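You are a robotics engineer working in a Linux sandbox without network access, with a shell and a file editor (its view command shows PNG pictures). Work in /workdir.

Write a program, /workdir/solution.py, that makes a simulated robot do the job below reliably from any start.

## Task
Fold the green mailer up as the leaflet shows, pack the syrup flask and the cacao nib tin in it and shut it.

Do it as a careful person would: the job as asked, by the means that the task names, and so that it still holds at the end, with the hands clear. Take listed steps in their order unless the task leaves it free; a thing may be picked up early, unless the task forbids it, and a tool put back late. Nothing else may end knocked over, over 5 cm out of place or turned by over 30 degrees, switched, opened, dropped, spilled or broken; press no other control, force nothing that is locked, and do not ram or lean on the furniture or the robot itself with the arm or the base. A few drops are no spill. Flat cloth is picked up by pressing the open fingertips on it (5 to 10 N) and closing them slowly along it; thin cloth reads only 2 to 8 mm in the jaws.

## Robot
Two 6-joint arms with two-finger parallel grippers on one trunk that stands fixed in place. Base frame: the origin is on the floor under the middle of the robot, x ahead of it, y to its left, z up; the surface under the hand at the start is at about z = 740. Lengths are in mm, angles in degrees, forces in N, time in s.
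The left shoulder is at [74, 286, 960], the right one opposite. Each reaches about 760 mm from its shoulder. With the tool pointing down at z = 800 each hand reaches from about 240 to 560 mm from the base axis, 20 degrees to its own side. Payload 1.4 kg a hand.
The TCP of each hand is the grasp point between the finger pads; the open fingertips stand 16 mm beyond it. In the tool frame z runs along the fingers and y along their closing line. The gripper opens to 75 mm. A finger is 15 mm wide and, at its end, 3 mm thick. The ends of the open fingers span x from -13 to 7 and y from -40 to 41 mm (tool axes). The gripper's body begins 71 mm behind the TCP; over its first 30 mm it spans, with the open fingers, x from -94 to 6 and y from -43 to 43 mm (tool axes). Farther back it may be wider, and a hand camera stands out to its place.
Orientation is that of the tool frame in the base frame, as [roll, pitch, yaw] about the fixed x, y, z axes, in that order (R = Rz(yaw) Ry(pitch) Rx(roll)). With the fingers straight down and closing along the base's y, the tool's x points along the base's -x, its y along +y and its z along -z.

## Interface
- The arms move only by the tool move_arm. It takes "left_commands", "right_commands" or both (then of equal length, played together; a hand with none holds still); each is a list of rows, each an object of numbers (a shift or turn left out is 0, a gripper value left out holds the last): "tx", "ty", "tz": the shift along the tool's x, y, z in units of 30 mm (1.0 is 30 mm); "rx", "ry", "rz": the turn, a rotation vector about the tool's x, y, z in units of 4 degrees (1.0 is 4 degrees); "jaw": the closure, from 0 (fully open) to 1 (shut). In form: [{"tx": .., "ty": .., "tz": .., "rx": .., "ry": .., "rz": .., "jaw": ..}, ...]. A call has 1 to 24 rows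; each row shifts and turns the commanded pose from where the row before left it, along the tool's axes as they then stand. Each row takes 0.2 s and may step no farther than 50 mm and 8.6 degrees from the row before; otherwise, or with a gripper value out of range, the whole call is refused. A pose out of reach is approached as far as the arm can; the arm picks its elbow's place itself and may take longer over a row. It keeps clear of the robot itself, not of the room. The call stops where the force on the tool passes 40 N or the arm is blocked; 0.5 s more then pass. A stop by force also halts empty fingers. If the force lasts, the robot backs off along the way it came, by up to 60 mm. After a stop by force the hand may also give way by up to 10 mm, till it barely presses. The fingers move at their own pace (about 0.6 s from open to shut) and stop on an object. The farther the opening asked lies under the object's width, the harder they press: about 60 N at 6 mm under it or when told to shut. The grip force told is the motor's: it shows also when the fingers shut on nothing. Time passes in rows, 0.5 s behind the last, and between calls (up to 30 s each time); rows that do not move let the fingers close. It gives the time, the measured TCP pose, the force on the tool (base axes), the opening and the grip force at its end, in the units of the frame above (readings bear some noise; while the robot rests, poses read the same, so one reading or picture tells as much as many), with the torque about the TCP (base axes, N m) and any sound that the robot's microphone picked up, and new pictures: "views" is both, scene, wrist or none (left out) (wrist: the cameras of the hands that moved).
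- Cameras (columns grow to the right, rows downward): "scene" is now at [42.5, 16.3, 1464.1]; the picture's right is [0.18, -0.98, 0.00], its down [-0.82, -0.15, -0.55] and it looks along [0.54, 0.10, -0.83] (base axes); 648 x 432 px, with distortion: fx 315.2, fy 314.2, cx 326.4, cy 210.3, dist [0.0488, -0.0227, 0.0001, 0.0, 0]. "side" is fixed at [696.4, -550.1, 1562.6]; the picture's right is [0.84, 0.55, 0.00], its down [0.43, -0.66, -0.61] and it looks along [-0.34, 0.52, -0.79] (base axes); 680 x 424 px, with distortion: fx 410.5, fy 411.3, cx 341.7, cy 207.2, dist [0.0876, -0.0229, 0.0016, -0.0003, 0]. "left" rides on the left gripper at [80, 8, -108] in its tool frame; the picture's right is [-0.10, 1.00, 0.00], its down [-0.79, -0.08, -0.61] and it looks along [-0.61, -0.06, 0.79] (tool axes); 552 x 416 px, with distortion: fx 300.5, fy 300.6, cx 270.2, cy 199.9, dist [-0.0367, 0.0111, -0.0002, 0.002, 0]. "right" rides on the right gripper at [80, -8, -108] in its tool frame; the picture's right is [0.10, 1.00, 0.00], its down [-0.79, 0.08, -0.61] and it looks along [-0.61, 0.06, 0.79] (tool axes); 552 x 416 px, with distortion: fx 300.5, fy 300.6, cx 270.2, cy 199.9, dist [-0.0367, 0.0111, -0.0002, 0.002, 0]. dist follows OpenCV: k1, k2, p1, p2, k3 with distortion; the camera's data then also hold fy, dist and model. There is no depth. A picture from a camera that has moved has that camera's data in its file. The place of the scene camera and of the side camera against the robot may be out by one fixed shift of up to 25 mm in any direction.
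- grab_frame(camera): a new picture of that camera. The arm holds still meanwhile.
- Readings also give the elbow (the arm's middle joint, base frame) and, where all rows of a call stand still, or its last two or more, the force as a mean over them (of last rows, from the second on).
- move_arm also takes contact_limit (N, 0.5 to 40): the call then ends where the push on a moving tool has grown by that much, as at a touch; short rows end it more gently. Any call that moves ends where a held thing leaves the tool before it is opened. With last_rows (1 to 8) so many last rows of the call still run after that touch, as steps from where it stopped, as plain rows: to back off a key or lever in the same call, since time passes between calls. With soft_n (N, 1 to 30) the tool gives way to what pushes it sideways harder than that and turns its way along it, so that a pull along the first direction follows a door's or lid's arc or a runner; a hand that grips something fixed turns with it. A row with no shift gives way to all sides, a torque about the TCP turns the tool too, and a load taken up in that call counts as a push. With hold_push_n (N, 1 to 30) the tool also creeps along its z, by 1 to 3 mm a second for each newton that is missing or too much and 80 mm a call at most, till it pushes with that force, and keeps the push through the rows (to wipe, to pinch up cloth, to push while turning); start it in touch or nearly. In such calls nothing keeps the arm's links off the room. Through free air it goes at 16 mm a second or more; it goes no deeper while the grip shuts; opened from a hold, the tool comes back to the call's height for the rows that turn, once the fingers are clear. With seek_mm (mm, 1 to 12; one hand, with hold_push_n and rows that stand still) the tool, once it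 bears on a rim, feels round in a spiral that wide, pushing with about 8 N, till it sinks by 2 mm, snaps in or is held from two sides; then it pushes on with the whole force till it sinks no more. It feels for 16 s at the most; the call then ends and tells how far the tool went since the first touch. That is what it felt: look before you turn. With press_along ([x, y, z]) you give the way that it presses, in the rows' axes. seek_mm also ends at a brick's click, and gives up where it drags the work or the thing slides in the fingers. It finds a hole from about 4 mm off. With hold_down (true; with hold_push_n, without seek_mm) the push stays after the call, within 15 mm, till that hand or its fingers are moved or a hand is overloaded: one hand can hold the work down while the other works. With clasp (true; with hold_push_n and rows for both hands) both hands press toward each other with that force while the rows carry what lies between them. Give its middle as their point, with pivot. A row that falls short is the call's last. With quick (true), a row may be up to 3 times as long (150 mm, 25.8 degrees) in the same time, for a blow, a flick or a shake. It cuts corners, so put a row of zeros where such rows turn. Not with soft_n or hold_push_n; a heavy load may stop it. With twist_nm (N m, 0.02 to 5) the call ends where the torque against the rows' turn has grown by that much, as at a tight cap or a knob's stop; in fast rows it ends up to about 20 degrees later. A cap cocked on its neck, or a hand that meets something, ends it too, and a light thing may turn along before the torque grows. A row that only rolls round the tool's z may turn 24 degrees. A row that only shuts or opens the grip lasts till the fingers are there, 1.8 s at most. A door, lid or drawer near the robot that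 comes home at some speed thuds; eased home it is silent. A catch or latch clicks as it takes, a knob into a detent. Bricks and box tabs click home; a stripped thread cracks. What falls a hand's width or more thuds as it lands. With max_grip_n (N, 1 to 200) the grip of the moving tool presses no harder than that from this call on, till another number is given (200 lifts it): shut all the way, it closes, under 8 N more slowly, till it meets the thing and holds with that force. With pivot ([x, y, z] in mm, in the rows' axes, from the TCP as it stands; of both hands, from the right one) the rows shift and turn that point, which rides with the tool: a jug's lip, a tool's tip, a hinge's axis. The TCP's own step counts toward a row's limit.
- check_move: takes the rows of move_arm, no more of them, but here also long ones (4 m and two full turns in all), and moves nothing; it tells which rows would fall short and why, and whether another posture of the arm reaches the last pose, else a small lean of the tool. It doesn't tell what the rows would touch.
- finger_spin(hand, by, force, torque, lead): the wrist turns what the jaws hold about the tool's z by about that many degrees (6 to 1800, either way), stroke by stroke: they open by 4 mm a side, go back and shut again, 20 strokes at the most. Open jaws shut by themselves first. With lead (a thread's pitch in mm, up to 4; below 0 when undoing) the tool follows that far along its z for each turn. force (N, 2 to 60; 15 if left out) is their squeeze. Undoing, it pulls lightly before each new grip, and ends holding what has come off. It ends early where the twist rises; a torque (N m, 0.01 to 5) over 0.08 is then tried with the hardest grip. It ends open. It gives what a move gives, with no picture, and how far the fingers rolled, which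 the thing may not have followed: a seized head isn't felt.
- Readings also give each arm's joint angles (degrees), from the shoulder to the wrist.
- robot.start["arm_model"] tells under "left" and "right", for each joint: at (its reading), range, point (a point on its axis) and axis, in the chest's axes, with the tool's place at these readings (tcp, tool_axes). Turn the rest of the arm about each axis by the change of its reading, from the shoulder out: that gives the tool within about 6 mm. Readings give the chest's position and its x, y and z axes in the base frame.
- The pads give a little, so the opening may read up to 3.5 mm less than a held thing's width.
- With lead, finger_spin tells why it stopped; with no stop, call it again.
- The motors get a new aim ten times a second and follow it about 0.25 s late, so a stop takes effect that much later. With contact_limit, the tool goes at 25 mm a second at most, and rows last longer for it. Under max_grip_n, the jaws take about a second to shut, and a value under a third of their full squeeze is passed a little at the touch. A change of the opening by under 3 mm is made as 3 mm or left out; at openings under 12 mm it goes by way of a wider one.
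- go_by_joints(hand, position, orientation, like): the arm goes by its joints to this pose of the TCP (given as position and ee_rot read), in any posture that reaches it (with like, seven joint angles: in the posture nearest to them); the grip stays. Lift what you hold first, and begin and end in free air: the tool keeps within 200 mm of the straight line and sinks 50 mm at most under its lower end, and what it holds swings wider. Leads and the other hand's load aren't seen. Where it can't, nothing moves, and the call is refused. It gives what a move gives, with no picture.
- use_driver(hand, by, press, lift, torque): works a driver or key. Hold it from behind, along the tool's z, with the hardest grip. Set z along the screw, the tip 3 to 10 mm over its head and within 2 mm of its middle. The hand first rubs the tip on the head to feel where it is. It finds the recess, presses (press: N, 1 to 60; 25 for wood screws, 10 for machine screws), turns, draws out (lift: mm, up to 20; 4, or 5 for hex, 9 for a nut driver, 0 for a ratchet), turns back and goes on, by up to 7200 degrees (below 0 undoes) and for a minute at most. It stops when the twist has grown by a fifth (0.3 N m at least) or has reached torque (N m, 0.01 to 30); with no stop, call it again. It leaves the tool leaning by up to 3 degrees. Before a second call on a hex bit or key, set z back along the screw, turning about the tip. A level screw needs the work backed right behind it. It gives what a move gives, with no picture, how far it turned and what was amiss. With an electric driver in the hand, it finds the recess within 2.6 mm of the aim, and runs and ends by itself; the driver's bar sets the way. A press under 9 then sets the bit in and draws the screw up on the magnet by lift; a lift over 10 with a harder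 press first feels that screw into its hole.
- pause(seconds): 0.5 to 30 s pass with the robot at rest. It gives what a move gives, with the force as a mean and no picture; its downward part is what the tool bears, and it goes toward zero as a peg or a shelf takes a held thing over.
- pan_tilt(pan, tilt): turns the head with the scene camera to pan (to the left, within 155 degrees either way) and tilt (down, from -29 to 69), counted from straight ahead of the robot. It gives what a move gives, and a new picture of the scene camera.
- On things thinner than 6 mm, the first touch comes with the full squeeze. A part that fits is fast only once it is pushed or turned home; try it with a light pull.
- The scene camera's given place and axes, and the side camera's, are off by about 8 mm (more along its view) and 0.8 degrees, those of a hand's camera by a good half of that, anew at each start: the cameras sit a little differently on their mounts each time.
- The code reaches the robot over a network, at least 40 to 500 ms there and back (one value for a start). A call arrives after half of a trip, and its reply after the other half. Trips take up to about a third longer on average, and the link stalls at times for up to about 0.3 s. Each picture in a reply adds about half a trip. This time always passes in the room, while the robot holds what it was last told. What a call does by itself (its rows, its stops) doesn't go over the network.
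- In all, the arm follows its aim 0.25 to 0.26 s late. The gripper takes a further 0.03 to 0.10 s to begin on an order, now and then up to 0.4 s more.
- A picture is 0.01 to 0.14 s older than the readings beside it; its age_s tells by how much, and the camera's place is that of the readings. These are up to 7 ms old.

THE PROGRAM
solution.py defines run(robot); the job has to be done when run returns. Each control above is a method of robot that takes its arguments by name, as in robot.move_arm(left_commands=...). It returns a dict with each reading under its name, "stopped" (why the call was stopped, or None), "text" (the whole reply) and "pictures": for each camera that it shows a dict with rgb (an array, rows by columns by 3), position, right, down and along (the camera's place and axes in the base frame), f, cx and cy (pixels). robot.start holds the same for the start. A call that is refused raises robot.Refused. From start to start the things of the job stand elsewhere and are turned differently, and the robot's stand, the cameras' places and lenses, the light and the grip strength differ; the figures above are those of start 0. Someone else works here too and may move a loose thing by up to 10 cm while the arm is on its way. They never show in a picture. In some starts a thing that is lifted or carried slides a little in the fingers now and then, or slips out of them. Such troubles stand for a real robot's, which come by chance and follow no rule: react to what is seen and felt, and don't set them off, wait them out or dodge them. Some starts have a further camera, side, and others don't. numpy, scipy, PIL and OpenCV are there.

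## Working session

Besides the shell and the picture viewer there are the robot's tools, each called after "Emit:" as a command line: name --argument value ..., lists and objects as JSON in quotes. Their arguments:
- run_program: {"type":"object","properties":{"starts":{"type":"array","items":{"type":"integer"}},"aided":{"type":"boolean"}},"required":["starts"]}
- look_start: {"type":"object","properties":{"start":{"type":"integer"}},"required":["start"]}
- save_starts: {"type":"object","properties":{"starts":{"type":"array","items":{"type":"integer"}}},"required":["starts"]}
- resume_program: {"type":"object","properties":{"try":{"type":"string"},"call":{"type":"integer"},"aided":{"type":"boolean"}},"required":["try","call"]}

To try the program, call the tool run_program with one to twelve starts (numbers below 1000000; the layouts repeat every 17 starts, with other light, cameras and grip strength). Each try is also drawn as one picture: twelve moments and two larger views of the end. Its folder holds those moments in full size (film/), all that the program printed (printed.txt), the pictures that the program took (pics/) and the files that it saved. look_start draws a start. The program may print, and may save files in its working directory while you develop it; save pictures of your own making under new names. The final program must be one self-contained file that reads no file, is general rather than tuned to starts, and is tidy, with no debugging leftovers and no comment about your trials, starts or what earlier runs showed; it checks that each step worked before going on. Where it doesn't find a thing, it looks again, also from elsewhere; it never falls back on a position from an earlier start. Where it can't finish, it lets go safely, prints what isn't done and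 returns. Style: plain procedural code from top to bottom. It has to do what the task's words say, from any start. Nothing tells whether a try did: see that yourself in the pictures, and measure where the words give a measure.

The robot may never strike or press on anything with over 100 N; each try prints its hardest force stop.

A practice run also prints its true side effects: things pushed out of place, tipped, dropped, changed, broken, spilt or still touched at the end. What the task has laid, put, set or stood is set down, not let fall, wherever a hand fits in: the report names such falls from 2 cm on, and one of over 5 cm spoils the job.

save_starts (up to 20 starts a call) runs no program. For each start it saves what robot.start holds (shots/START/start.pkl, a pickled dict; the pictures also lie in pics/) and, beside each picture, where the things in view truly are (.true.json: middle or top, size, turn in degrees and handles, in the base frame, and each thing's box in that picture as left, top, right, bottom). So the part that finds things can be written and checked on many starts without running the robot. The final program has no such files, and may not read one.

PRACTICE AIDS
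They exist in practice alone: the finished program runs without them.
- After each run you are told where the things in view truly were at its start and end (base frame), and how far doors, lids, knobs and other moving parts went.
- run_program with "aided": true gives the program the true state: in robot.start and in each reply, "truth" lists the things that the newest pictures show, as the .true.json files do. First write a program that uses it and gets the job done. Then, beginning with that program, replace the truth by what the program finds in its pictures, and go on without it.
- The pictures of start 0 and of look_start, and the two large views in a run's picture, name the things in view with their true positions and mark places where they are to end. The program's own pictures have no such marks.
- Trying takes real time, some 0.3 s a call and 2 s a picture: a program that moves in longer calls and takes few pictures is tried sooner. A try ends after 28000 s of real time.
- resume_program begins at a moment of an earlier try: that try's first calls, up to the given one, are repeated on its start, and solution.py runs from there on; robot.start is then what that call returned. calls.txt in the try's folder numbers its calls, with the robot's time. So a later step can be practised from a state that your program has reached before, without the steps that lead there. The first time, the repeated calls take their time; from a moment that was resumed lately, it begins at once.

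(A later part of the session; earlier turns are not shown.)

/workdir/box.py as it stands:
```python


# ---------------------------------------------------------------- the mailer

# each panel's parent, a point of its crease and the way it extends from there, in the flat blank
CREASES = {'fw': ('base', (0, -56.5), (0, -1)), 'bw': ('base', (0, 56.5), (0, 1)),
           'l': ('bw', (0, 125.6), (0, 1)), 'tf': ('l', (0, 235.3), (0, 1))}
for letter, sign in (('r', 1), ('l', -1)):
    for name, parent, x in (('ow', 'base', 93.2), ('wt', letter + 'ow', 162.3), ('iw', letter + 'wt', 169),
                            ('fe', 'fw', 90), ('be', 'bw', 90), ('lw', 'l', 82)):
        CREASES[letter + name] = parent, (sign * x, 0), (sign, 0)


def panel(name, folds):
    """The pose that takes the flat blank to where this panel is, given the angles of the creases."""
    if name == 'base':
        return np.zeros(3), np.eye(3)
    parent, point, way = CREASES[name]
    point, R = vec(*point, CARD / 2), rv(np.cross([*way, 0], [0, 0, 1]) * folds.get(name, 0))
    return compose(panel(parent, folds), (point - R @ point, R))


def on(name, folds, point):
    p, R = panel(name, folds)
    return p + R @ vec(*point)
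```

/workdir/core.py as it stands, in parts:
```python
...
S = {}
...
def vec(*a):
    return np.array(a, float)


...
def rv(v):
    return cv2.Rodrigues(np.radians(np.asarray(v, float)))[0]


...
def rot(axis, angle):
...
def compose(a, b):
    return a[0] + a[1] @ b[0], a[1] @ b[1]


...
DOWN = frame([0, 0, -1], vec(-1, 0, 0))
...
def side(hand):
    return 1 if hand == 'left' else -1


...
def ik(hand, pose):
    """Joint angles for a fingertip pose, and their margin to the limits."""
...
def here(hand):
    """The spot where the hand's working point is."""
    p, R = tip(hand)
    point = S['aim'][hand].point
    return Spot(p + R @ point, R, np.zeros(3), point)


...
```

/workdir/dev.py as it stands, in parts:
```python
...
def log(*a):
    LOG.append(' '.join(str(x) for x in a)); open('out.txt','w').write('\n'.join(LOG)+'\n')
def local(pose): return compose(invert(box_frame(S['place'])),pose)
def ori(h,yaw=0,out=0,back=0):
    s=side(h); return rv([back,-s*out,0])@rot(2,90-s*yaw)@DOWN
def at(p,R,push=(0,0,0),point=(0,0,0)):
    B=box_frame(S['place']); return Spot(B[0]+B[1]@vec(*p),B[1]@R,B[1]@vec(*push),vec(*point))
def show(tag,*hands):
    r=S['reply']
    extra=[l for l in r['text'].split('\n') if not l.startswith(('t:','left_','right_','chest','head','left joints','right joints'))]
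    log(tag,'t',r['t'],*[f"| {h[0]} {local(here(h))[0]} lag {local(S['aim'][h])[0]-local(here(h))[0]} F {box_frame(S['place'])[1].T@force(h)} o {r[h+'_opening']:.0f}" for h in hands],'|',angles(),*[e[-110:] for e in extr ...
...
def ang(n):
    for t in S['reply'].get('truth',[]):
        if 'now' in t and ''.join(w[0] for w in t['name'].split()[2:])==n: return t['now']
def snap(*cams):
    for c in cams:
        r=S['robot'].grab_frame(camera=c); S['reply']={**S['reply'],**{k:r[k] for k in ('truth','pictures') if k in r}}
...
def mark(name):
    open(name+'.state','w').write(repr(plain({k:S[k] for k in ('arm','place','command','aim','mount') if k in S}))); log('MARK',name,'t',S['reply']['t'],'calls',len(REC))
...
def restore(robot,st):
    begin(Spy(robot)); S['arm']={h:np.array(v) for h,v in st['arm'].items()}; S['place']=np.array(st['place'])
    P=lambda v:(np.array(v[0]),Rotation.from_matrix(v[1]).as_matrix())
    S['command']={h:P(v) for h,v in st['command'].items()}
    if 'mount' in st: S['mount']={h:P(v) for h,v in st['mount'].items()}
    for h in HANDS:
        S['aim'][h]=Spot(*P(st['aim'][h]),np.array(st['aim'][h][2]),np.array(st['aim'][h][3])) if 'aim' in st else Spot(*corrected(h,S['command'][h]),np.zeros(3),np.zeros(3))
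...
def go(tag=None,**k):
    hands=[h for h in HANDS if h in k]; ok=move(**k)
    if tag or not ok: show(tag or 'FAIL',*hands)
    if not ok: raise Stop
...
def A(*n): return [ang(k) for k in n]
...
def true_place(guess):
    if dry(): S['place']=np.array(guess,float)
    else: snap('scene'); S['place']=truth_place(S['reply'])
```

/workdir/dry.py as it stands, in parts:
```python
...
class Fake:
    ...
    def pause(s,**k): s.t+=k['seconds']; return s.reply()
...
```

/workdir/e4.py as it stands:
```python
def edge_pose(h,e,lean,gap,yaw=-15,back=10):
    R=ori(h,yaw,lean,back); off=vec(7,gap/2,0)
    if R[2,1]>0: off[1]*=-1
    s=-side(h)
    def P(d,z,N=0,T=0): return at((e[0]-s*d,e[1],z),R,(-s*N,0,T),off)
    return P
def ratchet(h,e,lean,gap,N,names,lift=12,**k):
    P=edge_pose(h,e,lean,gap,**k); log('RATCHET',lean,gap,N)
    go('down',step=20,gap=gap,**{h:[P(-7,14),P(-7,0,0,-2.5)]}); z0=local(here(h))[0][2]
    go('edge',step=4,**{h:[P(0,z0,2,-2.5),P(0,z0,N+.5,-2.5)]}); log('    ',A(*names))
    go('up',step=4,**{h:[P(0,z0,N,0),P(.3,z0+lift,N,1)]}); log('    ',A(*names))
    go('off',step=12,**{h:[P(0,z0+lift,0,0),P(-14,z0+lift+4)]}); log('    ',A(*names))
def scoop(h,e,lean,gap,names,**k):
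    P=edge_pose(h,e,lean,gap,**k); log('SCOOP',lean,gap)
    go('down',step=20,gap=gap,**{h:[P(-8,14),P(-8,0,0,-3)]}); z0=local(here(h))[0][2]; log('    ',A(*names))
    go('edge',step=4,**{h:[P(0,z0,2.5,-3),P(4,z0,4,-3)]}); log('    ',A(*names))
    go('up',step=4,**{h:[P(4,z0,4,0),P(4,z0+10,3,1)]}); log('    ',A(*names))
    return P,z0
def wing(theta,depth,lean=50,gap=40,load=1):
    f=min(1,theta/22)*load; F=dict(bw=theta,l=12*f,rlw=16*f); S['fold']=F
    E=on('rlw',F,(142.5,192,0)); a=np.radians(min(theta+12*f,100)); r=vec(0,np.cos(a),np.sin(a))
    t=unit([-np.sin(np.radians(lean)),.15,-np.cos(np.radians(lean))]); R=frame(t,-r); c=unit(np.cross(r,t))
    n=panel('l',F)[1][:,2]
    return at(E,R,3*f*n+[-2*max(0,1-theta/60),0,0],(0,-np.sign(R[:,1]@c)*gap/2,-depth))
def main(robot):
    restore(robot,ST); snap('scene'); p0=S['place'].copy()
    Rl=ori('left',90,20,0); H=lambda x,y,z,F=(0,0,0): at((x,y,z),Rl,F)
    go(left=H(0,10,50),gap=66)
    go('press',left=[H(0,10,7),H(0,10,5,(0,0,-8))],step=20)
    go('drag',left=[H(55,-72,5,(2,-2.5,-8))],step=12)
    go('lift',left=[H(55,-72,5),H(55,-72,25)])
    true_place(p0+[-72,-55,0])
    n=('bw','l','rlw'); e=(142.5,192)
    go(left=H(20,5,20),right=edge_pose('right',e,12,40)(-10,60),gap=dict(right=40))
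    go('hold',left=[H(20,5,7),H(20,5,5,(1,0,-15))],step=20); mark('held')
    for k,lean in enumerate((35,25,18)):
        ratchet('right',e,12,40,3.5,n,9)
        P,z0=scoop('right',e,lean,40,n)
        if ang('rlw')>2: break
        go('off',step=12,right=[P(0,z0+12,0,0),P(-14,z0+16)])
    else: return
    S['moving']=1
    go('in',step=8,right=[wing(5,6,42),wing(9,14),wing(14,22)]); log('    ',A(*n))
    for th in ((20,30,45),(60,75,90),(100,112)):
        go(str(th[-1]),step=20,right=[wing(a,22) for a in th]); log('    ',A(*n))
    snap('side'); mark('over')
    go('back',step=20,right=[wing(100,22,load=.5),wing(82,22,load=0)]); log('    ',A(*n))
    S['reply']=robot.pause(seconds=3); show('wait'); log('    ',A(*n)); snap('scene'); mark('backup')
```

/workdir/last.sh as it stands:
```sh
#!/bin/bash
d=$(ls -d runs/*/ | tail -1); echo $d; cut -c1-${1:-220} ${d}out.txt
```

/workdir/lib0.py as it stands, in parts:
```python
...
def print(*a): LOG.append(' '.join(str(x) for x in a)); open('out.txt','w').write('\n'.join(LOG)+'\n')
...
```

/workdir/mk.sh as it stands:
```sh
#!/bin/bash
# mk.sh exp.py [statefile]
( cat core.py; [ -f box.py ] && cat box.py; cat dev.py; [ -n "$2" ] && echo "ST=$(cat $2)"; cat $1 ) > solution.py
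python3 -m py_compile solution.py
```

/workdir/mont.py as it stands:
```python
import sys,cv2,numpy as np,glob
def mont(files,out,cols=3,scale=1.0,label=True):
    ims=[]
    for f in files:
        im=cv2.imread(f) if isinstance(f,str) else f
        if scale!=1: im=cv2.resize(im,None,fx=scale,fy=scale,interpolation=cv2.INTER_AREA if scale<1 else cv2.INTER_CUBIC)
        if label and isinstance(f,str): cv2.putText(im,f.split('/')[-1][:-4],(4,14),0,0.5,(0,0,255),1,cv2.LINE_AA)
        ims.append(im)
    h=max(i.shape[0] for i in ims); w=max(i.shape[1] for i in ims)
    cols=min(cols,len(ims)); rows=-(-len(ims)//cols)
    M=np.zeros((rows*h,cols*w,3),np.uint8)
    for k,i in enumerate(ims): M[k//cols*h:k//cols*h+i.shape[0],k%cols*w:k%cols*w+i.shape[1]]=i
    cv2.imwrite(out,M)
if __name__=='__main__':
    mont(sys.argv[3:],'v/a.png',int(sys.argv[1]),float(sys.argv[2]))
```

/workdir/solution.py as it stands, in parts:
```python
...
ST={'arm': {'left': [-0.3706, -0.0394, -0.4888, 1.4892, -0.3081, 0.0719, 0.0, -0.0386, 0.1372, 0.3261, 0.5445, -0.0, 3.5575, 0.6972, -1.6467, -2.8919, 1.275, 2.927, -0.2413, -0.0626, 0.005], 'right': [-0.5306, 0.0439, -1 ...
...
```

```bash
cd /workdir && python3 - <<'E'
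s=open('e4.py').read()
i=s.index('def main')
s=s[:i]+'''def main(robot):
    restore(robot,ST); snap('scene'); p0=S['place'].copy()
    Rl=ori('left',90,20,0); H=lambda x,y,z,F=(0,0,0): at((x,y,z),Rl,F)
    go(left=H(0,10,50),gap=66)
    go('press',left=[H(0,10,7),H(0,10,5,(0,0,-8))],step=20)
    go('drag',left=[H(55,-72,5,(2,-2.5,-8))],step=12)
    go('lift',left=[H(55,-72,5),H(55,-72,25)])
    true_place(p0+[-72,-55,0])
    Rl=ori('left',90,35,0)
    n=('bw','l','rlw'); e=(142.5,192)
    go(left=H(20,-15,20),right=edge_pose('right',e,12,40)(-10,60),gap=dict(right=40))
    go('hold',left=[H(20,-15,7),H(20,-15,5,(1,0,-16))],step=20); mark('held')
    for k,lean in enumerate((35,25,18)):
        ratchet('right',e,12,40,3.5,n,9)
        P,z0=scoop('right',e,lean,40,n)
        if ang('rlw')>2: break
        go('off',step=12,right=[P(0,z0+12,0,0),P(-14,z0+16)])
    else: return
    S['moving']=1; mark('under')
    go('in',step=8,right=[wing(5,6,42),wing(9,14),wing(14,22)]); log('    ',A(*n))
    for th in ((20,30,45),(60,72),(85,)):
        go(str(th[-1]),step=20,right=[wing(a,22) for a in th]); log('    ',A(*n))
    snap('side'); mark('over')
    go('back',step=20,right=[wing(75,22,load=.5),wing(58,22,load=0)]); log('    ',A(*n))
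    S['reply']=robot.pause(seconds=2); show('wait'); log('    ',A(*n))
    go('leave',left=[H(20,-15,5),H(0,-15,60),H(-120,-15,200)]); mark('backup')
    for th in ((45,30),(15,),(3,)):
        go(str(th[-1]),step=15,right=[wing(a,22,load=0) for a in th]); log('    ',A(*n))
    snap('side','scene')
'''
open('e5.py','w').write(s)
E
./mk.sh e5.py runs/008_start1/cal.state && python3 dry.py 17,20 | cut -c1-250
```

```text
1 t3 l 13
2 t5 l 5
    ^ press
3 t8 l 9
    ^ drag
4 t9 l 3
    ^ lift
5 t12 lr 10
6 t14 l 6
    ^ hold
    MARK held t 14.0 calls 6
    RATCHET 12 40 3.5
7 t16 r 5
    ^ down
8 t17 r 3
    ^ edge
         [45, 45, 45]
9 t19 r 4
    ^ up
         [45, 45, 45]
10 t20 r 4
    ^ off
         [45, 45, 45]
    SCOOP 35 40
11 t22 r 6
    ^ down
         [45, 45, 45]
12 t24 r 5
    ^ edge
         [45, 45, 45]
13 t26 r 5
    ^ up
         [45, 45, 45]
    MARK under t 26.0 calls 13
14 t28 r 8 | boxr 0.0 f-1.1 rlw 7
    ^ in
         [14, 7.636363636363637, 10.181818181818182]
15 t30 r 6 | boxr -0.0 f-1.1 rlw 5
    ^ 45
         [45, 12, 16]
16 t32 r 5 | boxr -0.1 f-1.1 rlw 4
    ^ 72
         [72, 12, 16]
17 t34 r 3 | boxl -13.0 j5 tf 2 | boxr -3.1 f-1.1 rlw 2
    ^ 85
         [85, 12, 16]
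    MARK over t 33.6 calls 17
18 t36 r 7 | boxr 0.0 f-1.1 rlw 6
    ^ back
         [58, 0, 0]
    ^ wait
         [58, 0, 0]
19 t41 l 11 | boxr 0.0 f-1.1 rlw 10
    ^ leave
    MARK backup t 40.8 calls 19
20 t43 r 6 | boxr 0.0 f-1.1 rlw 5
    ^ 30
         [30, 0, 0]
21 t44 r 3 | boxr -0.0 f-1.1 rlw 2
    ^ 15
         [15, 0.0, 0.0]
22 t45 r 2 | table 0.9 f-1.1 r 1 | boxr 0.0 f-1.1 rlw 1
    ^ 3
         [3, 0.0, 0.0]
```

View /workdir/v/a.png

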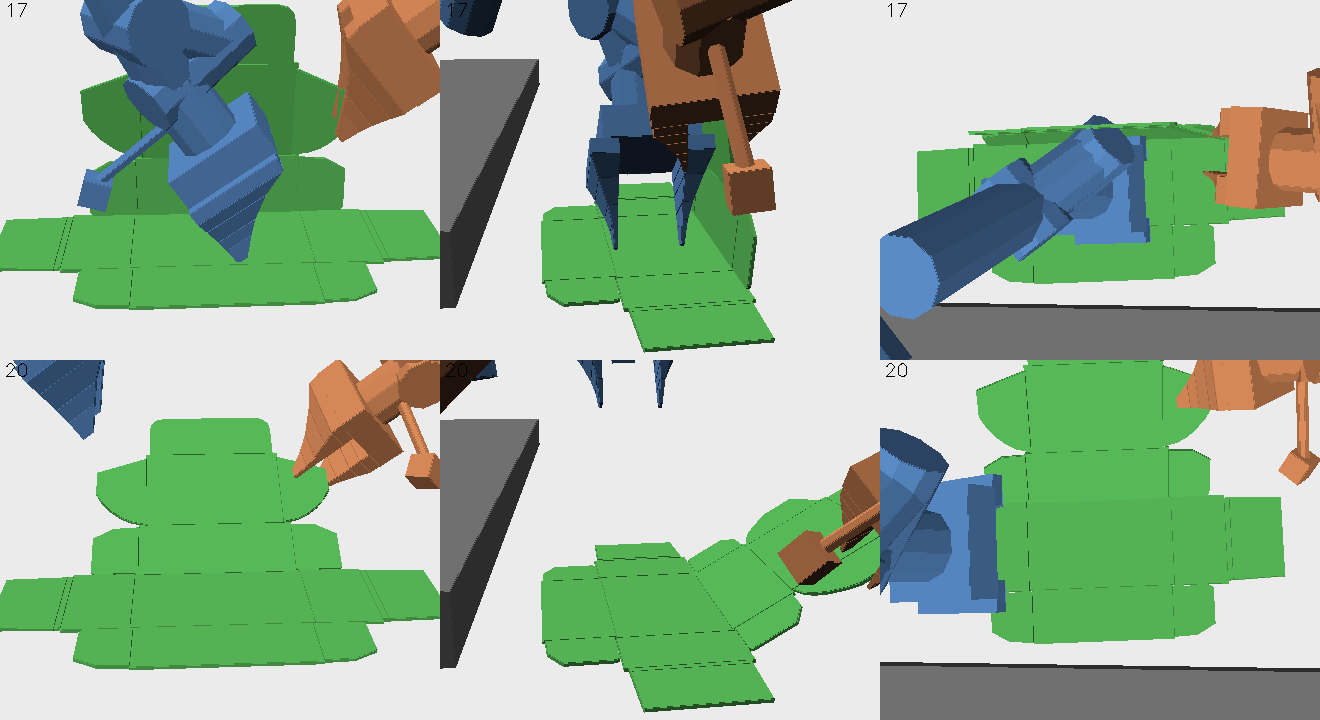

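Emit:
resume_program --try "runs/008_start1" --call 16 --aided true

```text
start 1: the program ran to its end; ended at 93 s after 28 calls; force stops 0; side effects: kit box right dust is still touched; picture: runs/024_start1/film.png
truly, at the start (base frame, mm): green mailer middle [377.0, 31.0, 741.0], turned -87.0 degrees; syrup flask middle [363.0, 335.0, 751.0], turned 62.0 degrees; green mailer inside top [381.0, 31.0, 743.0], turned -87.0 degrees; cacao nib tin middle [369.0, -333.0, 750.0], turned 85.0 degrees; green mailer left outer wall middle [370.0, 159.0, 741.0], turned to -0.0 degrees (shut 90.0, open 0.0); green mailer left wall top middle [368.0, 197.0, 741.0], turned to 0.0 degrees (shut 90.0, open 0.0); green mailer right front ear middle [294.0, -89.0, 741.0], turned to -0.0 degrees (shut 90.0, open 0.0); green mailer left inner wall middle [366.0, 234.0, 741.0], turned to 0.0 degrees (shut 90.0, open 0.0); green mailer right outer wall middle [384.0, -97.0, 741.0], turned to -0.0 degrees (shut 90.0, open 0.0); green mailer right wall top middle [386.0, -134.0, 741.0], turned to 0.0 degrees (shut 90.0, open 0.0); green mailer left front ear middle [281.0, 141.0, 741.0], turned to -0.0 degrees (shut 90.0, open 0.0); green mailer right inner wall middle [388.0, -172.0, 741.0], turned to 0.0 degrees (shut 90.0, open 0.0); green mailer left back ear middle [460.0, 151.0, 741.0], turned to 0.0 degrees (shut 90.0, open 0.0); green mailer front wall middle [287.0, 26.0, 741.0], turned to 0.0 degrees (shut 90.0, open 0.0); green mailer right back ear middle [473.0, -79.0, 741.0], turned to 0.0 degrees (shut 90.0, open 0.0); green mailer back wall middle [468.0, 36.0, 741.0], turned to -0.0 degrees (shut 90.0, open 0.0)
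truly, at the end (base frame, mm): green mailer middle [318.0, -15.0, 742.0], turned -82.0 degrees; syrup flask middle [363.0, 335.0, 751.0], turned 62.0 degrees; green mailer inside top [322.0, -14.0, 743.0], turned -82.0 degrees; cacao nib tin middle [369.0, -333.0, 750.0], turned 85.0 degrees; green mailer right lid wing middle [512.0, -95.0, 741.0], turned to -0.0 degrees (shut 90.0, open 0.0); green mailer right back ear middle [423.0, -116.0, 742.0], turned to 0.0 degrees (shut 90.0, open 0.0); green mailer lid middle [496.0, 11.0, 741.0], turned to 0.0 degrees (shut 90.0, open 0.0); green mailer tuck flap middle [581.0, 24.0, 742.0], turned to 0.0 degrees (shut 90.0, open 0.0); green mailer back wall middle [408.0, -2.0, 742.0], turned to -0.0 degrees (shut 90.0, open 0.0); green mailer right outer wall middle [336.0, -142.0, 742.0], turned to 0.0 degrees (shut 90.0, open 0.0); green mailer right wall top middle [342.0, -179.0, 742.0], turned to 0.0 degrees (shut 90.0, open 0.0); green mailer right inner wall middle [347.0, -216.0, 742.0], turned to 0.0 degrees (shut 90.0, open 0.0); green mailer left outer wall middle [299.0, 112.0, 742.0], turned to 0.0 degrees (shut 90.0, open 0.0); green mailer left wall top middle [294.0, 149.0, 742.0], turned to -0.0 degrees (shut 90.0, open 0.0); green mailer left inner wall middle [288.0, 186.0, 742.0], turned to 0.0 degrees (shut 90.0, open 0.0); green mailer left front ear middle [212.0, 86.0, 742.0], turned to 0.1 degrees (shut 90.0, open 0.0)
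truly, parts that move: green mailer left outer wall turns from 90 (shut) to 0 (open) degrees: -0 at the start, -0 to -0 on the way, 0 at the end; green mailer left wall top turns from 90 (shut) to 0 (open) degrees: 0 at the start, 0 to 0 on the way, -0 at the end; green mailer right front ear turns from 90 (shut) to 0 (open) degrees: -0 at the start, -0 to -0 on the way, 0 at the end; green mailer left inner wall turns from 90 (shut) to 0 (open) degrees: 0 at the start, 0 to 0 on the way, 0 at the end; green mailer right outer wall turns from 90 (shut) to 0 (open) degrees: -0 at the start, -0 to -0 on the way, 0 at the end; green mailer right wall top turns from 90 (shut) to 0 (open) degrees: 0 at the start, 0 to 0 on the way, 0 at the end; green mailer left front ear turns from 90 (shut) to 0 (open) degrees: -0 at the start, -0 to 0.1 on the way, 0.1 at the end; green mailer right inner wall turns from 90 (shut) to 0 (open) degrees: 0 at the start, 0 to 0 on the way, 0 at the end
```

```bash
cd /workdir && ./last.sh 230
```

```text
runs/024_start1/
press t 49.2 | l [-2.2 12.1  6.5] lag [ 2.2 -2.1 -1.5] F [1.1 1.  7.5] o 66 | box(377,31,741,-87,t0)
drag t 51.8 | l [ 54.9 -70.9   7.7] lag [ 0.1 -1.1 -2.7] F [-1.2  2.3  7.7] o 66 | box(317,-16,742,-83,t0)
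lift t 53.2 | l [ 51.5 -74.   20.7] lag [3.5 2.  4.3] F [ 0.7  0.3 -1.3] o 66 | box(317,-16,741,-83,t0)
hold t 58.8 | l [ 21.2 -16.2   7.2] lag [-1.2  1.2 -2.2] F [-0.8  0.6 16.5] o 66 | box(317,-16,741,-83,t0)
MARK held t 58.8 calls 8
RATCHET 12 40 3.5
down t 60.6 | r [152.5 189.4  -0.2] lag [-3.   2.6  0.2] F [ 0.7 -2.7  6.3] o 40 | box(317,-16,741,-83,t0)
edge t 62.2 | r [139.3 189.9   0.9] lag [ 3.2  2.1 -1.1] F [3.1 4.  2.4] o 40 | box(316,-15,741,-83,t0)
     [0.0, -0.0, -0.0]
up t 63.9 | r [140.  187.9   5.2] lag [2.2 4.1 3.6] F [ 1.5  0.8 -0.4] o 40 | box(316,-15,741,-83,t0) rlw=4
     [0.2, -0.0, 4.0]
off t 65.5 | r [156.7 191.2   7.2] lag [-0.2  0.8  5.6] F [-0.3 -2.5  0.2] o 40 | box(316,-15,741,-83,t0)
     [0.0, -0.0, 0.9]
SCOOP 35 40
down t 67.5 | r [152.5 190.9   1.2] lag [-2.   1.1 -1.2] F [1.1 0.2 4.8] o 40 | box(316,-15,741,-83,t0)
     [0.0, -0.0, 0.9]
edge t 69.3 | r [137.9 190.3   2.1] lag [ 0.6  1.7 -0.9] F [3.6 0.9 4.1] o 40 | box(316,-15,741,-82,t0)
     [0.0, -0.0, 0.5]
up t 71.2 | r [138.3 188.2   6.9] lag [0.2 3.8 4.3] F [ 2.5 -2.3 -1.4] o 40 | box(316,-15,741,-82,t0) rlw=5
     [0.3, -0.0, 5.3]
MARK under t 71.2 calls 15
in t 73.6 | r [134.9 179.8  56.8] lag [ 6.9  2.1 -5.6] F [ 0.1  1.6 -0.5] o 40 | box(316,-15,741,-82,t0)
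     [-0.0, 0.0, 0.6]
45 t 75.7 | r [136.5 114.8 114.1] lag [ 4.1 13.9  0.2] F [0.1 2.9 0. ] o 40 | box(316,-15,741,-82,t0)
     [-0.0, None, 0.6]
72 t 77.5 | r [139.3  51.3 128.5] lag [ 1.3 18.3  6.2] F [0.  1.  0.4] o 40 | box(316,-15,741,-82,t0)
     [-0.0, None, 0.6]
85 t 78.9 | r [139.8  18.9 123.9] lag [ 0.8 20.4 10.4] F [ 0.   2.7 -1.8] o 40 | box(316,-15,741,-82,t0)
     [-0.0, 0.0, None]
MARK over t 78.9 calls 20
back t 81.8 | r [140.7 126.6 114.9] lag [1.8 2.9 0.7] F [-0.7 -0.  -0.4] o 40 | box(316,-15,741,-82,t0)
     [-0.0, None, 0.6]
wait t 84.5 | box(316,-15,741,-82,t0)
     [-0.0, None, 0.6]
leave t 87.6 | l [-121.1  -16.3  197.1] lag [1.1 1.3 2.9] F [ 1.5 -1.2 -0.7] o 66 | box(317,-15,742,-82,t0)
MARK backup t 87.6 calls 22
30 t 89.7 | r [138.  172.8  69. ] lag [ 4.5  1.8 -1. ] F [-1.4 -1.8  0.7] o 40 | box(317,-15,742,-82,t0)
     [-0.0, 0.0, 0.6]
15 t 91.1 | r [135.6 183.7  36.5] lag [ 6.9  4.1 -1.4] F [-0.  -2.  -0.1] o 40 | box(317,-15,742,-82,t0)
     [-0.0, 0.0, 0.6]
3 t 92.3 | r [133.3 189.1  17.5] lag [  9.2   2.8 -10.5] F [-0.3 -4.2  3.1] o 40 | box(318,-15,742,-82,t0)
     [-0.0, 0.0, -0.0]
```

```bash
cd /workdir && sed -n 14,28p runs/024_start1/calls.txt | cut -c1-120
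python3 - <<'E'
s=open('e5.py').read()
i=s.index('def wing'); j=s.index('def main')
w=s[i:j]
open('e6.py','w').write(w+'''
def pad(h,lean,roll,yaw):
    s=side(h); return rot(2,s*yaw)@rot(1,-s*lean)@rot(0,roll)@ori(h)
def walk(h,e,n,N=3.5,lift=14,roll=25,gap=40,y0=-8):
    s=-side(h); log('WALK',N,lift,roll,y0)
    g=-np.sign(ori(h)[0,1])*-s*gap/2
    def P(R,d,z,N=0,T=0,x=-7,up=0): return at((e[0]-s*d,e[1]-x,z),R,(-s*N,0,T),(x,g,-up))
    R=pad(h,12,0,y0)
    go('down',step=20,gap=gap,**{h:[P(R,-7,14),P(R,-7,0,0,-2.5)]}); z0=local(here(h))[0][2]
    go('edge',step=4,**{h:[P(R,0,z0,2,-2.5),P(R,0,z0,N+.5,-2.5)]}); log('    ',A(*n))
    z=z0+lift; up=14*np.tan(np.radians(roll))
    go('up',step=4,**{h:[P(R,0,z0,N,0),P(R,.3,z,N,1)]}); log('    ',A(*n))
    go('roll',step=4,**{h:[P(pad(h,12,roll,y0),.3,z,N,1)]}); log('    ',A(*n))
    go('yaw',step=4,**{h:[P(pad(h,12,roll,15),.3,z,N,1,7,up)]}); log('    ',A(*n))
    go('lean',step=4,**{h:[P(pad(h,50,roll,15),.3,z,N,1,7,up)]}); log('    ',A(*n))
    R=pad(h,50,10,10)
    go('in',step=4,**{h:[P(R,.3,z+6,2,1,7,16)]}); log('    ',A(*n))
    go('test',step=6,**{h:[P(R,.3,z+14,0,1,7,16)]}); log('    ',A(*n))
    return P(R,-25,z+10,0,0,7,16)
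def main(robot):
    restore(robot,ST); snap('scene')
    n=('bw','l','rlw'); e=(142.5,190)
    Rl=ori('left',90,35,0); H=lambda x,y,z,F=(0,0,0): at((x,y,z),Rl,F)
    for k,o in enumerate((dict(),dict(roll=18,N=3,lift=16),dict(N=4,y0=-4))):
        out=walk('right',e,n,**o)
        if ang('rlw')>4: break
        go(right=out)
    else: return
    S['moving']=1; mark('under')
    go('in',step=8,right=[wing(14,22)]); log('    ',A(*n))
    for th in ((20,30,45),(60,72),(85,)):
        go(str(th[-1]),step=20,right=[wing(a,22) for a in th]); log('    ',A(*n))
        if ang('bw')<10: return
    snap('side'); mark('over')
    go('back',step=20,right=[wing(75,22,load=.5),wing(58,22,load=0)]); log('    ',A(*n))
    S['reply']=robot.pause(seconds=2); show('wait'); log('    ',A(*n))
    go('leave',left=[H(20,-15,5),H(0,-15,60),H(-120,-15,200)]); mark('backup')
    for th in ((45,30),(15,),(5,)):
        go(str(th[-1]),step=15,right=[wing(a,22,load=0) for a in th]); log('    ',A(*n))
    snap('side','scene')
''')
E
./mk.sh e6.py runs/024_start1/held.state && python3 dry.py 2,5,7 | grep -v '^     ' | cut -c1-200 | head -30
```

```text
14 36.2 s move_arm
15 39.5 s move_arm
16 43.4 s move_arm
17 43.7 s grab_frame
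18 47.3 s move_arm
19 49.2 s move_arm
20 51.8 s move_arm
21 53.2 s move_arm
22 53.5 s grab_frame
23 56.7 s move_arm
24 58.8 s move_arm
25 60.6 s move_arm
26 62.2 s move_arm
27 63.9 s move_arm
28 65.5 s move_arm
    WALK 3.5 14 25 -8
1 t2 r 6 | ik 7 r [17 71 39 64 77  3] 3
    ^ down
2 t3 r 3 | ik 7 r [17 73 40 62 76  3] 0
    ^ edge
3 t5 r 5 | ik 6 r [19 72 39 62 73  4] 1
    ^ up
4 t7 r 4
    ^ roll
5 t8 r 4
    ^ yaw
6 t10 r 6
    ^ lean
7 t12 r 3
    ^ in
8 t13 r 2
    ^ test
    MARK under t 13.0 calls 8
9 t15 r 4 | boxr -0.0 f-1.1 rlw 3
    ^ in
10 t17 r 6 | boxr -0.0 f-1.1 rlw 5
    ^ 45
11 t18 r 5 | boxr -0.1 f-1.1 rlw 4
    ^ 72
12 t20 r 3 | boxl -11.4 j5 tf 2 | boxr -3.1 f-1.1 rlw 2
    ^ 85
    MARK over t 19.8 calls 12
13 t22 r 7 | boxr 0.0 f-1.1 rlw 6
    ^ back
    ^ wait
```

```bash
cd /workdir && python3 - <<'E'
s=open('e6.py').read()
s=s.replace("""    for k,o in""","""    go('drag',left=[H(20,-15,5,(0,0,-9)),H(35,-45,5,(1.5,-3,-9)),H(35,-45,5,(0,0,-9))],step=12)
    true_place(S['place']+[-25,-15,0])
    p=local(here('left'))[0]; go('hold',left=[H(p[0],p[1],5,(1,0,-16))],step=20); mark('held')
    for k,o in""")
open('e6.py','w').write(s)
E
./mk.sh e6.py runs/024_start1/held.state && python3 dry.py | grep -v '^    ' | cut -c1-200 | head -30
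```

```text
1 t3 l 9 | plate 38.7 body  l 6
2 t4 l 2
3 t6 r 6
4 t7 r 3
5 t9 r 5
6 t11 r 4
7 t12 r 4
8 t14 r 6
9 t16 r 3
10 t17 r 2
11 t18 r 4 | boxr 0.0 f-1.1 rlw 3
12 t20 r 6 | boxr -0.0 f-1.1 rlw 5
13 t22 r 5 | boxr -0.1 f-1.1 rlw 4
14 t24 r 3 | boxl -4.3 j5 tf 2 | boxr -3.1 f-1.1 rlw 2
15 t26 r 7 | boxr 0.0 f-1.1 rlw 6
16 t31 l 11 | boxr 0.0 f-1.1 rlw 10
17 t33 r 6 | boxr -0.0 f-1.1 rlw 5
18 t34 r 3 | boxr -0.0 f-1.1 rlw 2
19 t35 r 2 | table 5.5 f-1.1 r 1 | boxr -0.0 f-1.1 rlw 1
```

Emit:
resume_program --try "runs/024_start1" --call 24 --aided true

```text
start 1: the program ran to its end; ended at 95 s after 23 calls; force stops 0; side effects: kit box is still touched; picture: runs/025_start1/film.png
truly, at the start (base frame, mm): green mailer middle [377.0, 31.0, 741.0], turned -87.0 degrees; syrup flask middle [363.0, 335.0, 751.0], turned 62.0 degrees; green mailer inside top [381.0, 31.0, 743.0], turned -87.0 degrees; cacao nib tin middle [369.0, -333.0, 750.0], turned 85.0 degrees; green mailer left outer wall middle [370.0, 159.0, 741.0], turned to -0.0 degrees (shut 90.0, open 0.0); green mailer left wall top middle [368.0, 197.0, 741.0], turned to 0.0 degrees (shut 90.0, open 0.0); green mailer right front ear middle [294.0, -89.0, 741.0], turned to -0.0 degrees (shut 90.0, open 0.0); green mailer left inner wall middle [366.0, 234.0, 741.0], turned to 0.0 degrees (shut 90.0, open 0.0); green mailer right outer wall middle [384.0, -97.0, 741.0], turned to -0.0 degrees (shut 90.0, open 0.0); green mailer right wall top middle [386.0, -134.0, 741.0], turned to 0.0 degrees (shut 90.0, open 0.0); green mailer left front ear middle [281.0, 141.0, 741.0], turned to -0.0 degrees (shut 90.0, open 0.0); green mailer right inner wall middle [388.0, -172.0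, 741.0], turned to 0.0 degrees (shut 90.0, open 0.0); green mailer left back ear middle [460.0, 151.0, 741.0], turned to 0.0 degrees (shut 90.0, open 0.0); green mailer front wall middle [287.0, 26.0, 741.0], turned to 0.0 degrees (shut 90.0, open 0.0); green mailer right back ear middle [473.0, -79.0, 741.0], turned to 0.0 degrees (shut 90.0, open 0.0); green mailer back wall middle [468.0, 36.0, 741.0], turned to -0.0 degrees (shut 90.0, open 0.0)
truly, at the end (base frame, mm): green mailer middle [301.0, -27.0, 741.0], turned -82.0 degrees; syrup flask middle [363.0, 335.0, 751.0], turned 62.0 degrees; green mailer inside top [305.0, -27.0, 743.0], turned -82.0 degrees; cacao nib tin middle [369.0, -333.0, 750.0], turned 85.0 degrees; green mailer front wall middle [211.0, -40.0, 742.0], turned to 0.0 degrees (shut 90.0, open 0.0); green mailer back wall middle [391.0, -14.0, 742.0], turned to 0.5 degrees (shut 90.0, open 0.0); green mailer right back ear middle [406.0, -129.0, 742.0], turned to 0.0 degrees (shut 90.0, open 0.0); green mailer right outer wall middle [319.0, -154.0, 742.0], turned to 0.0 degrees (shut 90.0, open 0.0); green mailer right front ear middle [229.0, -154.0, 742.0], turned to 0.0 degrees (shut 90.0, open 0.0); green mailer right lid wing middle [494.0, -107.0, 750.0], turned to 18.1 degrees (shut 90.0, open 0.0); green mailer left outer wall middle [282.0, 99.0, 742.0], turned to 0.0 degrees (shut 90.0, open 0.0); green mailer left front ear middle [196.0, 74.0, 742.0], turned to 0.1 degrees (shut 90.0, open 0.0); green mailer right wall top middle [324.0, -192.0, 742.0], turned to -0.0 degrees (shut 90.0, open 0.0); green mailer left back ear middle [373.0, 99.0, 742.0], turned to 0.0 degrees (shut 90.0, open 0.0); green mailer right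 inner wall middle [330.0, -228.0, 742.0], turned to 0.0 degrees (shut 90.0, open 0.0); green mailer left wall top middle [277.0, 137.0, 742.0], turned to -0.0 degrees (shut 90.0, open 0.0)
truly, parts that move: green mailer left outer wall turns from 90 (shut) to 0 (open) degrees: -0 at the start, -0 to -0 on the way, 0 at the end; green mailer left wall top turns from 90 (shut) to 0 (open) degrees: 0 at the start, 0 to 0 on the way, -0 at the end; green mailer right front ear turns from 90 (shut) to 0 (open) degrees: -0 at the start, -0 to -0 on the way, 0 at the end; green mailer left inner wall turns from 90 (shut) to 0 (open) degrees: 0 at the start, 0 to 0 on the way, -0 at the end; green mailer right outer wall turns from 90 (shut) to 0 (open) degrees: -0 at the start, -0 to -0 on the way, 0 at the end; green mailer right wall top turns from 90 (shut) to 0 (open) degrees: 0 at the start, 0 to 0 on the way, -0 at the end; green mailer left front ear turns from 90 (shut) to 0 (open) degrees: -0 at the start, -0 to 0.1 on the way, 0.1 at the end; green mailer right inner wall turns from 90 (shut) to 0 (open) degrees: 0 at the start, 0 to 0 on the way, 0 at the end
```

```bash
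cd /workdir && ./last.sh 200
```

```text
runs/025_start1/
drag t 61.9 | l [ 33.5 -39.8   8.1] lag [ 1.5 -5.2 -3.1] F [-3.   1.5 10.9] o 66 | box(301,-28,741,-83,t0)
hold t 63.5 | l [ 23.  -23.3   7. ] lag [ 0.3  0.6 -2. ] F [ 0.3  1.3 14.8] o 66 | box(301,-28,741,-83,t0)
MARK held t 63.5 calls 4
WALK 3.5 14 25 -8
down t 65.5 | r [153.3 194.5  -1.2] lag [-3.8  2.5  1.2] F [ 1.5 -2.7  4.7] o 40 | box(301,-28,741,-83,t0)
edge t 66.9 | r [141.1 196.1  -0.7] lag [ 1.4  0.9 -0.5] F [ 4.9 -5.4  2.7] o 40 | box(301,-28,741,-82,t0)
     [0.0, -0.0, 0.0]
up t 68.9 | r [141.  195.8   8.8] lag [1.2 1.2 3.9] F [ 3.6 -3.9 -0.6] o 40 | box(301,-28,741,-82,t0) rlw=6
     [1.1, 0.0, 5.5]
roll t 70.5 | r [121.  201.6  17.3] lag [21.2 -4.6 -4.5] F [-0.5  2.4 -0.8] o 40 | box(301,-28,741,-82,t0)
     [-0.0, 0.0, 0.3]
yaw t 72.3 | r [121.2 189.8  18.5] lag [21.  -6.8 -5.7] F [-0.   0.4  1.1] o 40 | box(301,-28,741,-82,t0)
     [-0.0, 0.0, 0.3]
lean t 74.3 | r [124.7 181.4  24.6] lag [ 17.5   1.6 -11.8] F [-0.2 -2.3  1.4] o 40 | box(301,-28,741,-82,t0)
     [-0.0, 0.0, 0.3]
in t 75.7 | r [132.6 182.2  26.2] lag [ 9.6  0.8 -7.4] F [-1.1 -0.6  1. ] o 40 | box(301,-28,741,-82,t0)
     [-0.0, 0.0, 0.3]
test t 76.9 | r [139.8 184.2  27.3] lag [ 2.4 -1.2 -0.5] F [ 0.6  1.3 -1.2] o 40 | box(301,-28,741,-82,t0)
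     [-0.0, 0.0, 0.3]
WALK 3 16 18 -8
down t 80.5 | r [151.1 195.8   0.4] lag [-1.6  1.2 -0.4] F [-0.5  1.4  6.4] o 40 | box(301,-28,741,-82,t0)
edge t 81.9 | r [138.7 194.1  -0.5] lag [3.8 2.9 0.9] F [ 5.3 -1.7  6.3] o 40 | box(301,-27,741,-82,t0)
     [-0.0, 0.0, 0.2]
up t 84.0 | r [139.1 193.7  12.7] lag [3.1 3.3 3.7] F [ 1.4  2.6 -1.1] o 40 | box(301,-27,741,-82,t0) bw=2 rlw=7
     [2.0, 0.3, 7.1]
roll t 85.4 | r [139.1 194.3  14.3] lag [3.1 2.7 2.1] F [ 2.6  3.6 -1.3] o 40 | box(301,-27,741,-82,t0) bw=2 rlw=7
     [2.0, 0.4, 7.0]
yaw t 87.0 | r [139.4 179.2  13.7] lag [2.8 3.8 2.7] F [ 2.9  0.6 -0.6] o 40 | box(301,-27,741,-82,t0) bw=2 rlw=7
     [1.9, 0.4, 7.0]
lean t 89.1 | r [140.4 179.4  17.3] lag [ 1.8  3.6 -0.9] F [ 1.8 -2.5 -0.2] o 40 | box(301,-27,741,-82,t0) bw=3 rlw=10
     [2.9, 0.5, 10.1]
in t 90.3 | r [145.6 177.2  19.3] lag [-3.4  5.8  3.1] F [ 0.9 -3.7 -0.4] o 40 | box(301,-27,741,-82,t0) bw=3 rlw=9
     [2.7, 0.5, 9.1]
test t 91.5 | r [146.5 179.2  22.9] lag [-4.3  3.8  7.5] F [ 1.4  1.6 -1.4] o 40 | box(301,-27,741,-82,t0) bw=3 rlw=9
     [3.4, 0.8, 8.9]
MARK under t 91.5 calls 21
in t 93.2 | r [148.  182.   52.1] lag [-6.2 -0.2 -0.9] F [ 2.1 -3.2  0.3] o 40 | box(301,-27,741,-82,t0) bw=6 l=3 rlw=24
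     [6.4, 3.3, 24.5]
45 t 95.2 | r [134.8 115.  112.9] lag [ 5.7 13.7  1.4] F [ 0.9  2.8 -0.2] o 40 | box(301,-27,741,-82,t0) rlw=18
     [0.5, None, 18.1]
```

```bash
cd /workdir
cat > t.py <<'E'
exec(open('core.py').read()); exec(open('box.py').read())
from model import *
import itertools
def ori(h,yaw=0,out=0,back=0):
    s=side(h); return rv([back,-s*out,0])@rot(2,90-s*yaw)@DOWN
def tilted(xt,yt,yaw,rho):
    R=rot(2,yaw)@rot(0,-rho); return vec(xt,yt,740)-R@vec(0,297.3,0),R
res=[]
for xt,yt,dy,rho,mu,psi in itertools.product((500,530,560),(-100,-50,0,50),(0,-10,-20,-30),(50,60,70),(0,15,30),(0,15)):
    B=tilted(xt,yt,-90+dy,rho); F=dict(row=psi/3,rwt=psi/3,riw=psi/3)
    a=compose(compose(B,panel('riw',F)),(vec(205,0,1.4),rot(2,-mu)@ori('right',0,90)))
    qa,ma=ik('right',a); mb=[]
    for d in (12,-90):
        b=compose(B,(vec(-35,-56.5+d,1.4),rot(0,90)@ori('left',90,10))); qb,m=ik('left',b); mb.append(m)
    res.append((min(ma,*mb),xt,yt,dy,rho,mu,psi,np.int32(qa),np.int32(qb),np.int32(a[0]),np.int32(b[0])))
for key,vals in ((5,(0,15,30)),(3,(0,-10,-20,-30)),(4,(50,60,70))):
  for v in vals:
    r=max((r for r in res if r[key]==v),key=lambda r:r[0]); print(round(r[0]),*r[1:])
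E
python3 t.py
```

```text
14 560 -50 -30 50 0 15 [ -5  -3 160 -28  15 103] [ 38 -22 108  53  85 -83] [ 304 -137  979] [ 331  122 1080]
24 560 0 -20 50 15 15 [ -3  -7 146   5  25  85] [ 47 -26 110  55  97 -69] [ 323 -130  979] [ 304  130 1080]
32 560 -50 -20 50 30 15 [-12 -16 142  27  36  74] [ 56 -17 105  53 103 -62] [ 323 -180  979] [ 304   80 1080]
24 560 50 0 50 30 0 [ -7   4 135  11  25  77] [ 67 -11  98  64 121 -34] [ 369 -155  968] [ 275   84 1080]
30 560 0 -10 50 30 15 [ -8  -1 129  34  33  63] [ 62 -15 103  58 113 -48] [ 349 -169  979] [ 286   83 1080]
32 560 -50 -20 50 30 15 [-12 -16 142  27  36  74] [ 56 -17 105  53 103 -62] [ 323 -180  979] [ 304   80 1080]
22 560 -100 -30 50 30 15 [-13 -32 152  23  40  86] [ 47 -15 104  50  91 -76] [ 304 -187  979] [ 331   72 1080]
32 560 -50 -20 50 30 15 [-12 -16 142  27  36  74] [ 56 -17 105  53 103 -62] [ 323 -180  979] [ 304   80 1080]
13 560 0 -20 60 15 15 [ -5   2 129  25  22  82] [ 38   0  74  74  89 -73] [ 365 -145 1006] [ 364  108 1125]
-16 500 50 -20 70 0 15 [  0   6 141 -18   8 121] [ 32  17  37 103  84 -78] [ 350 -112 1025] [ 370  134 1157]
```

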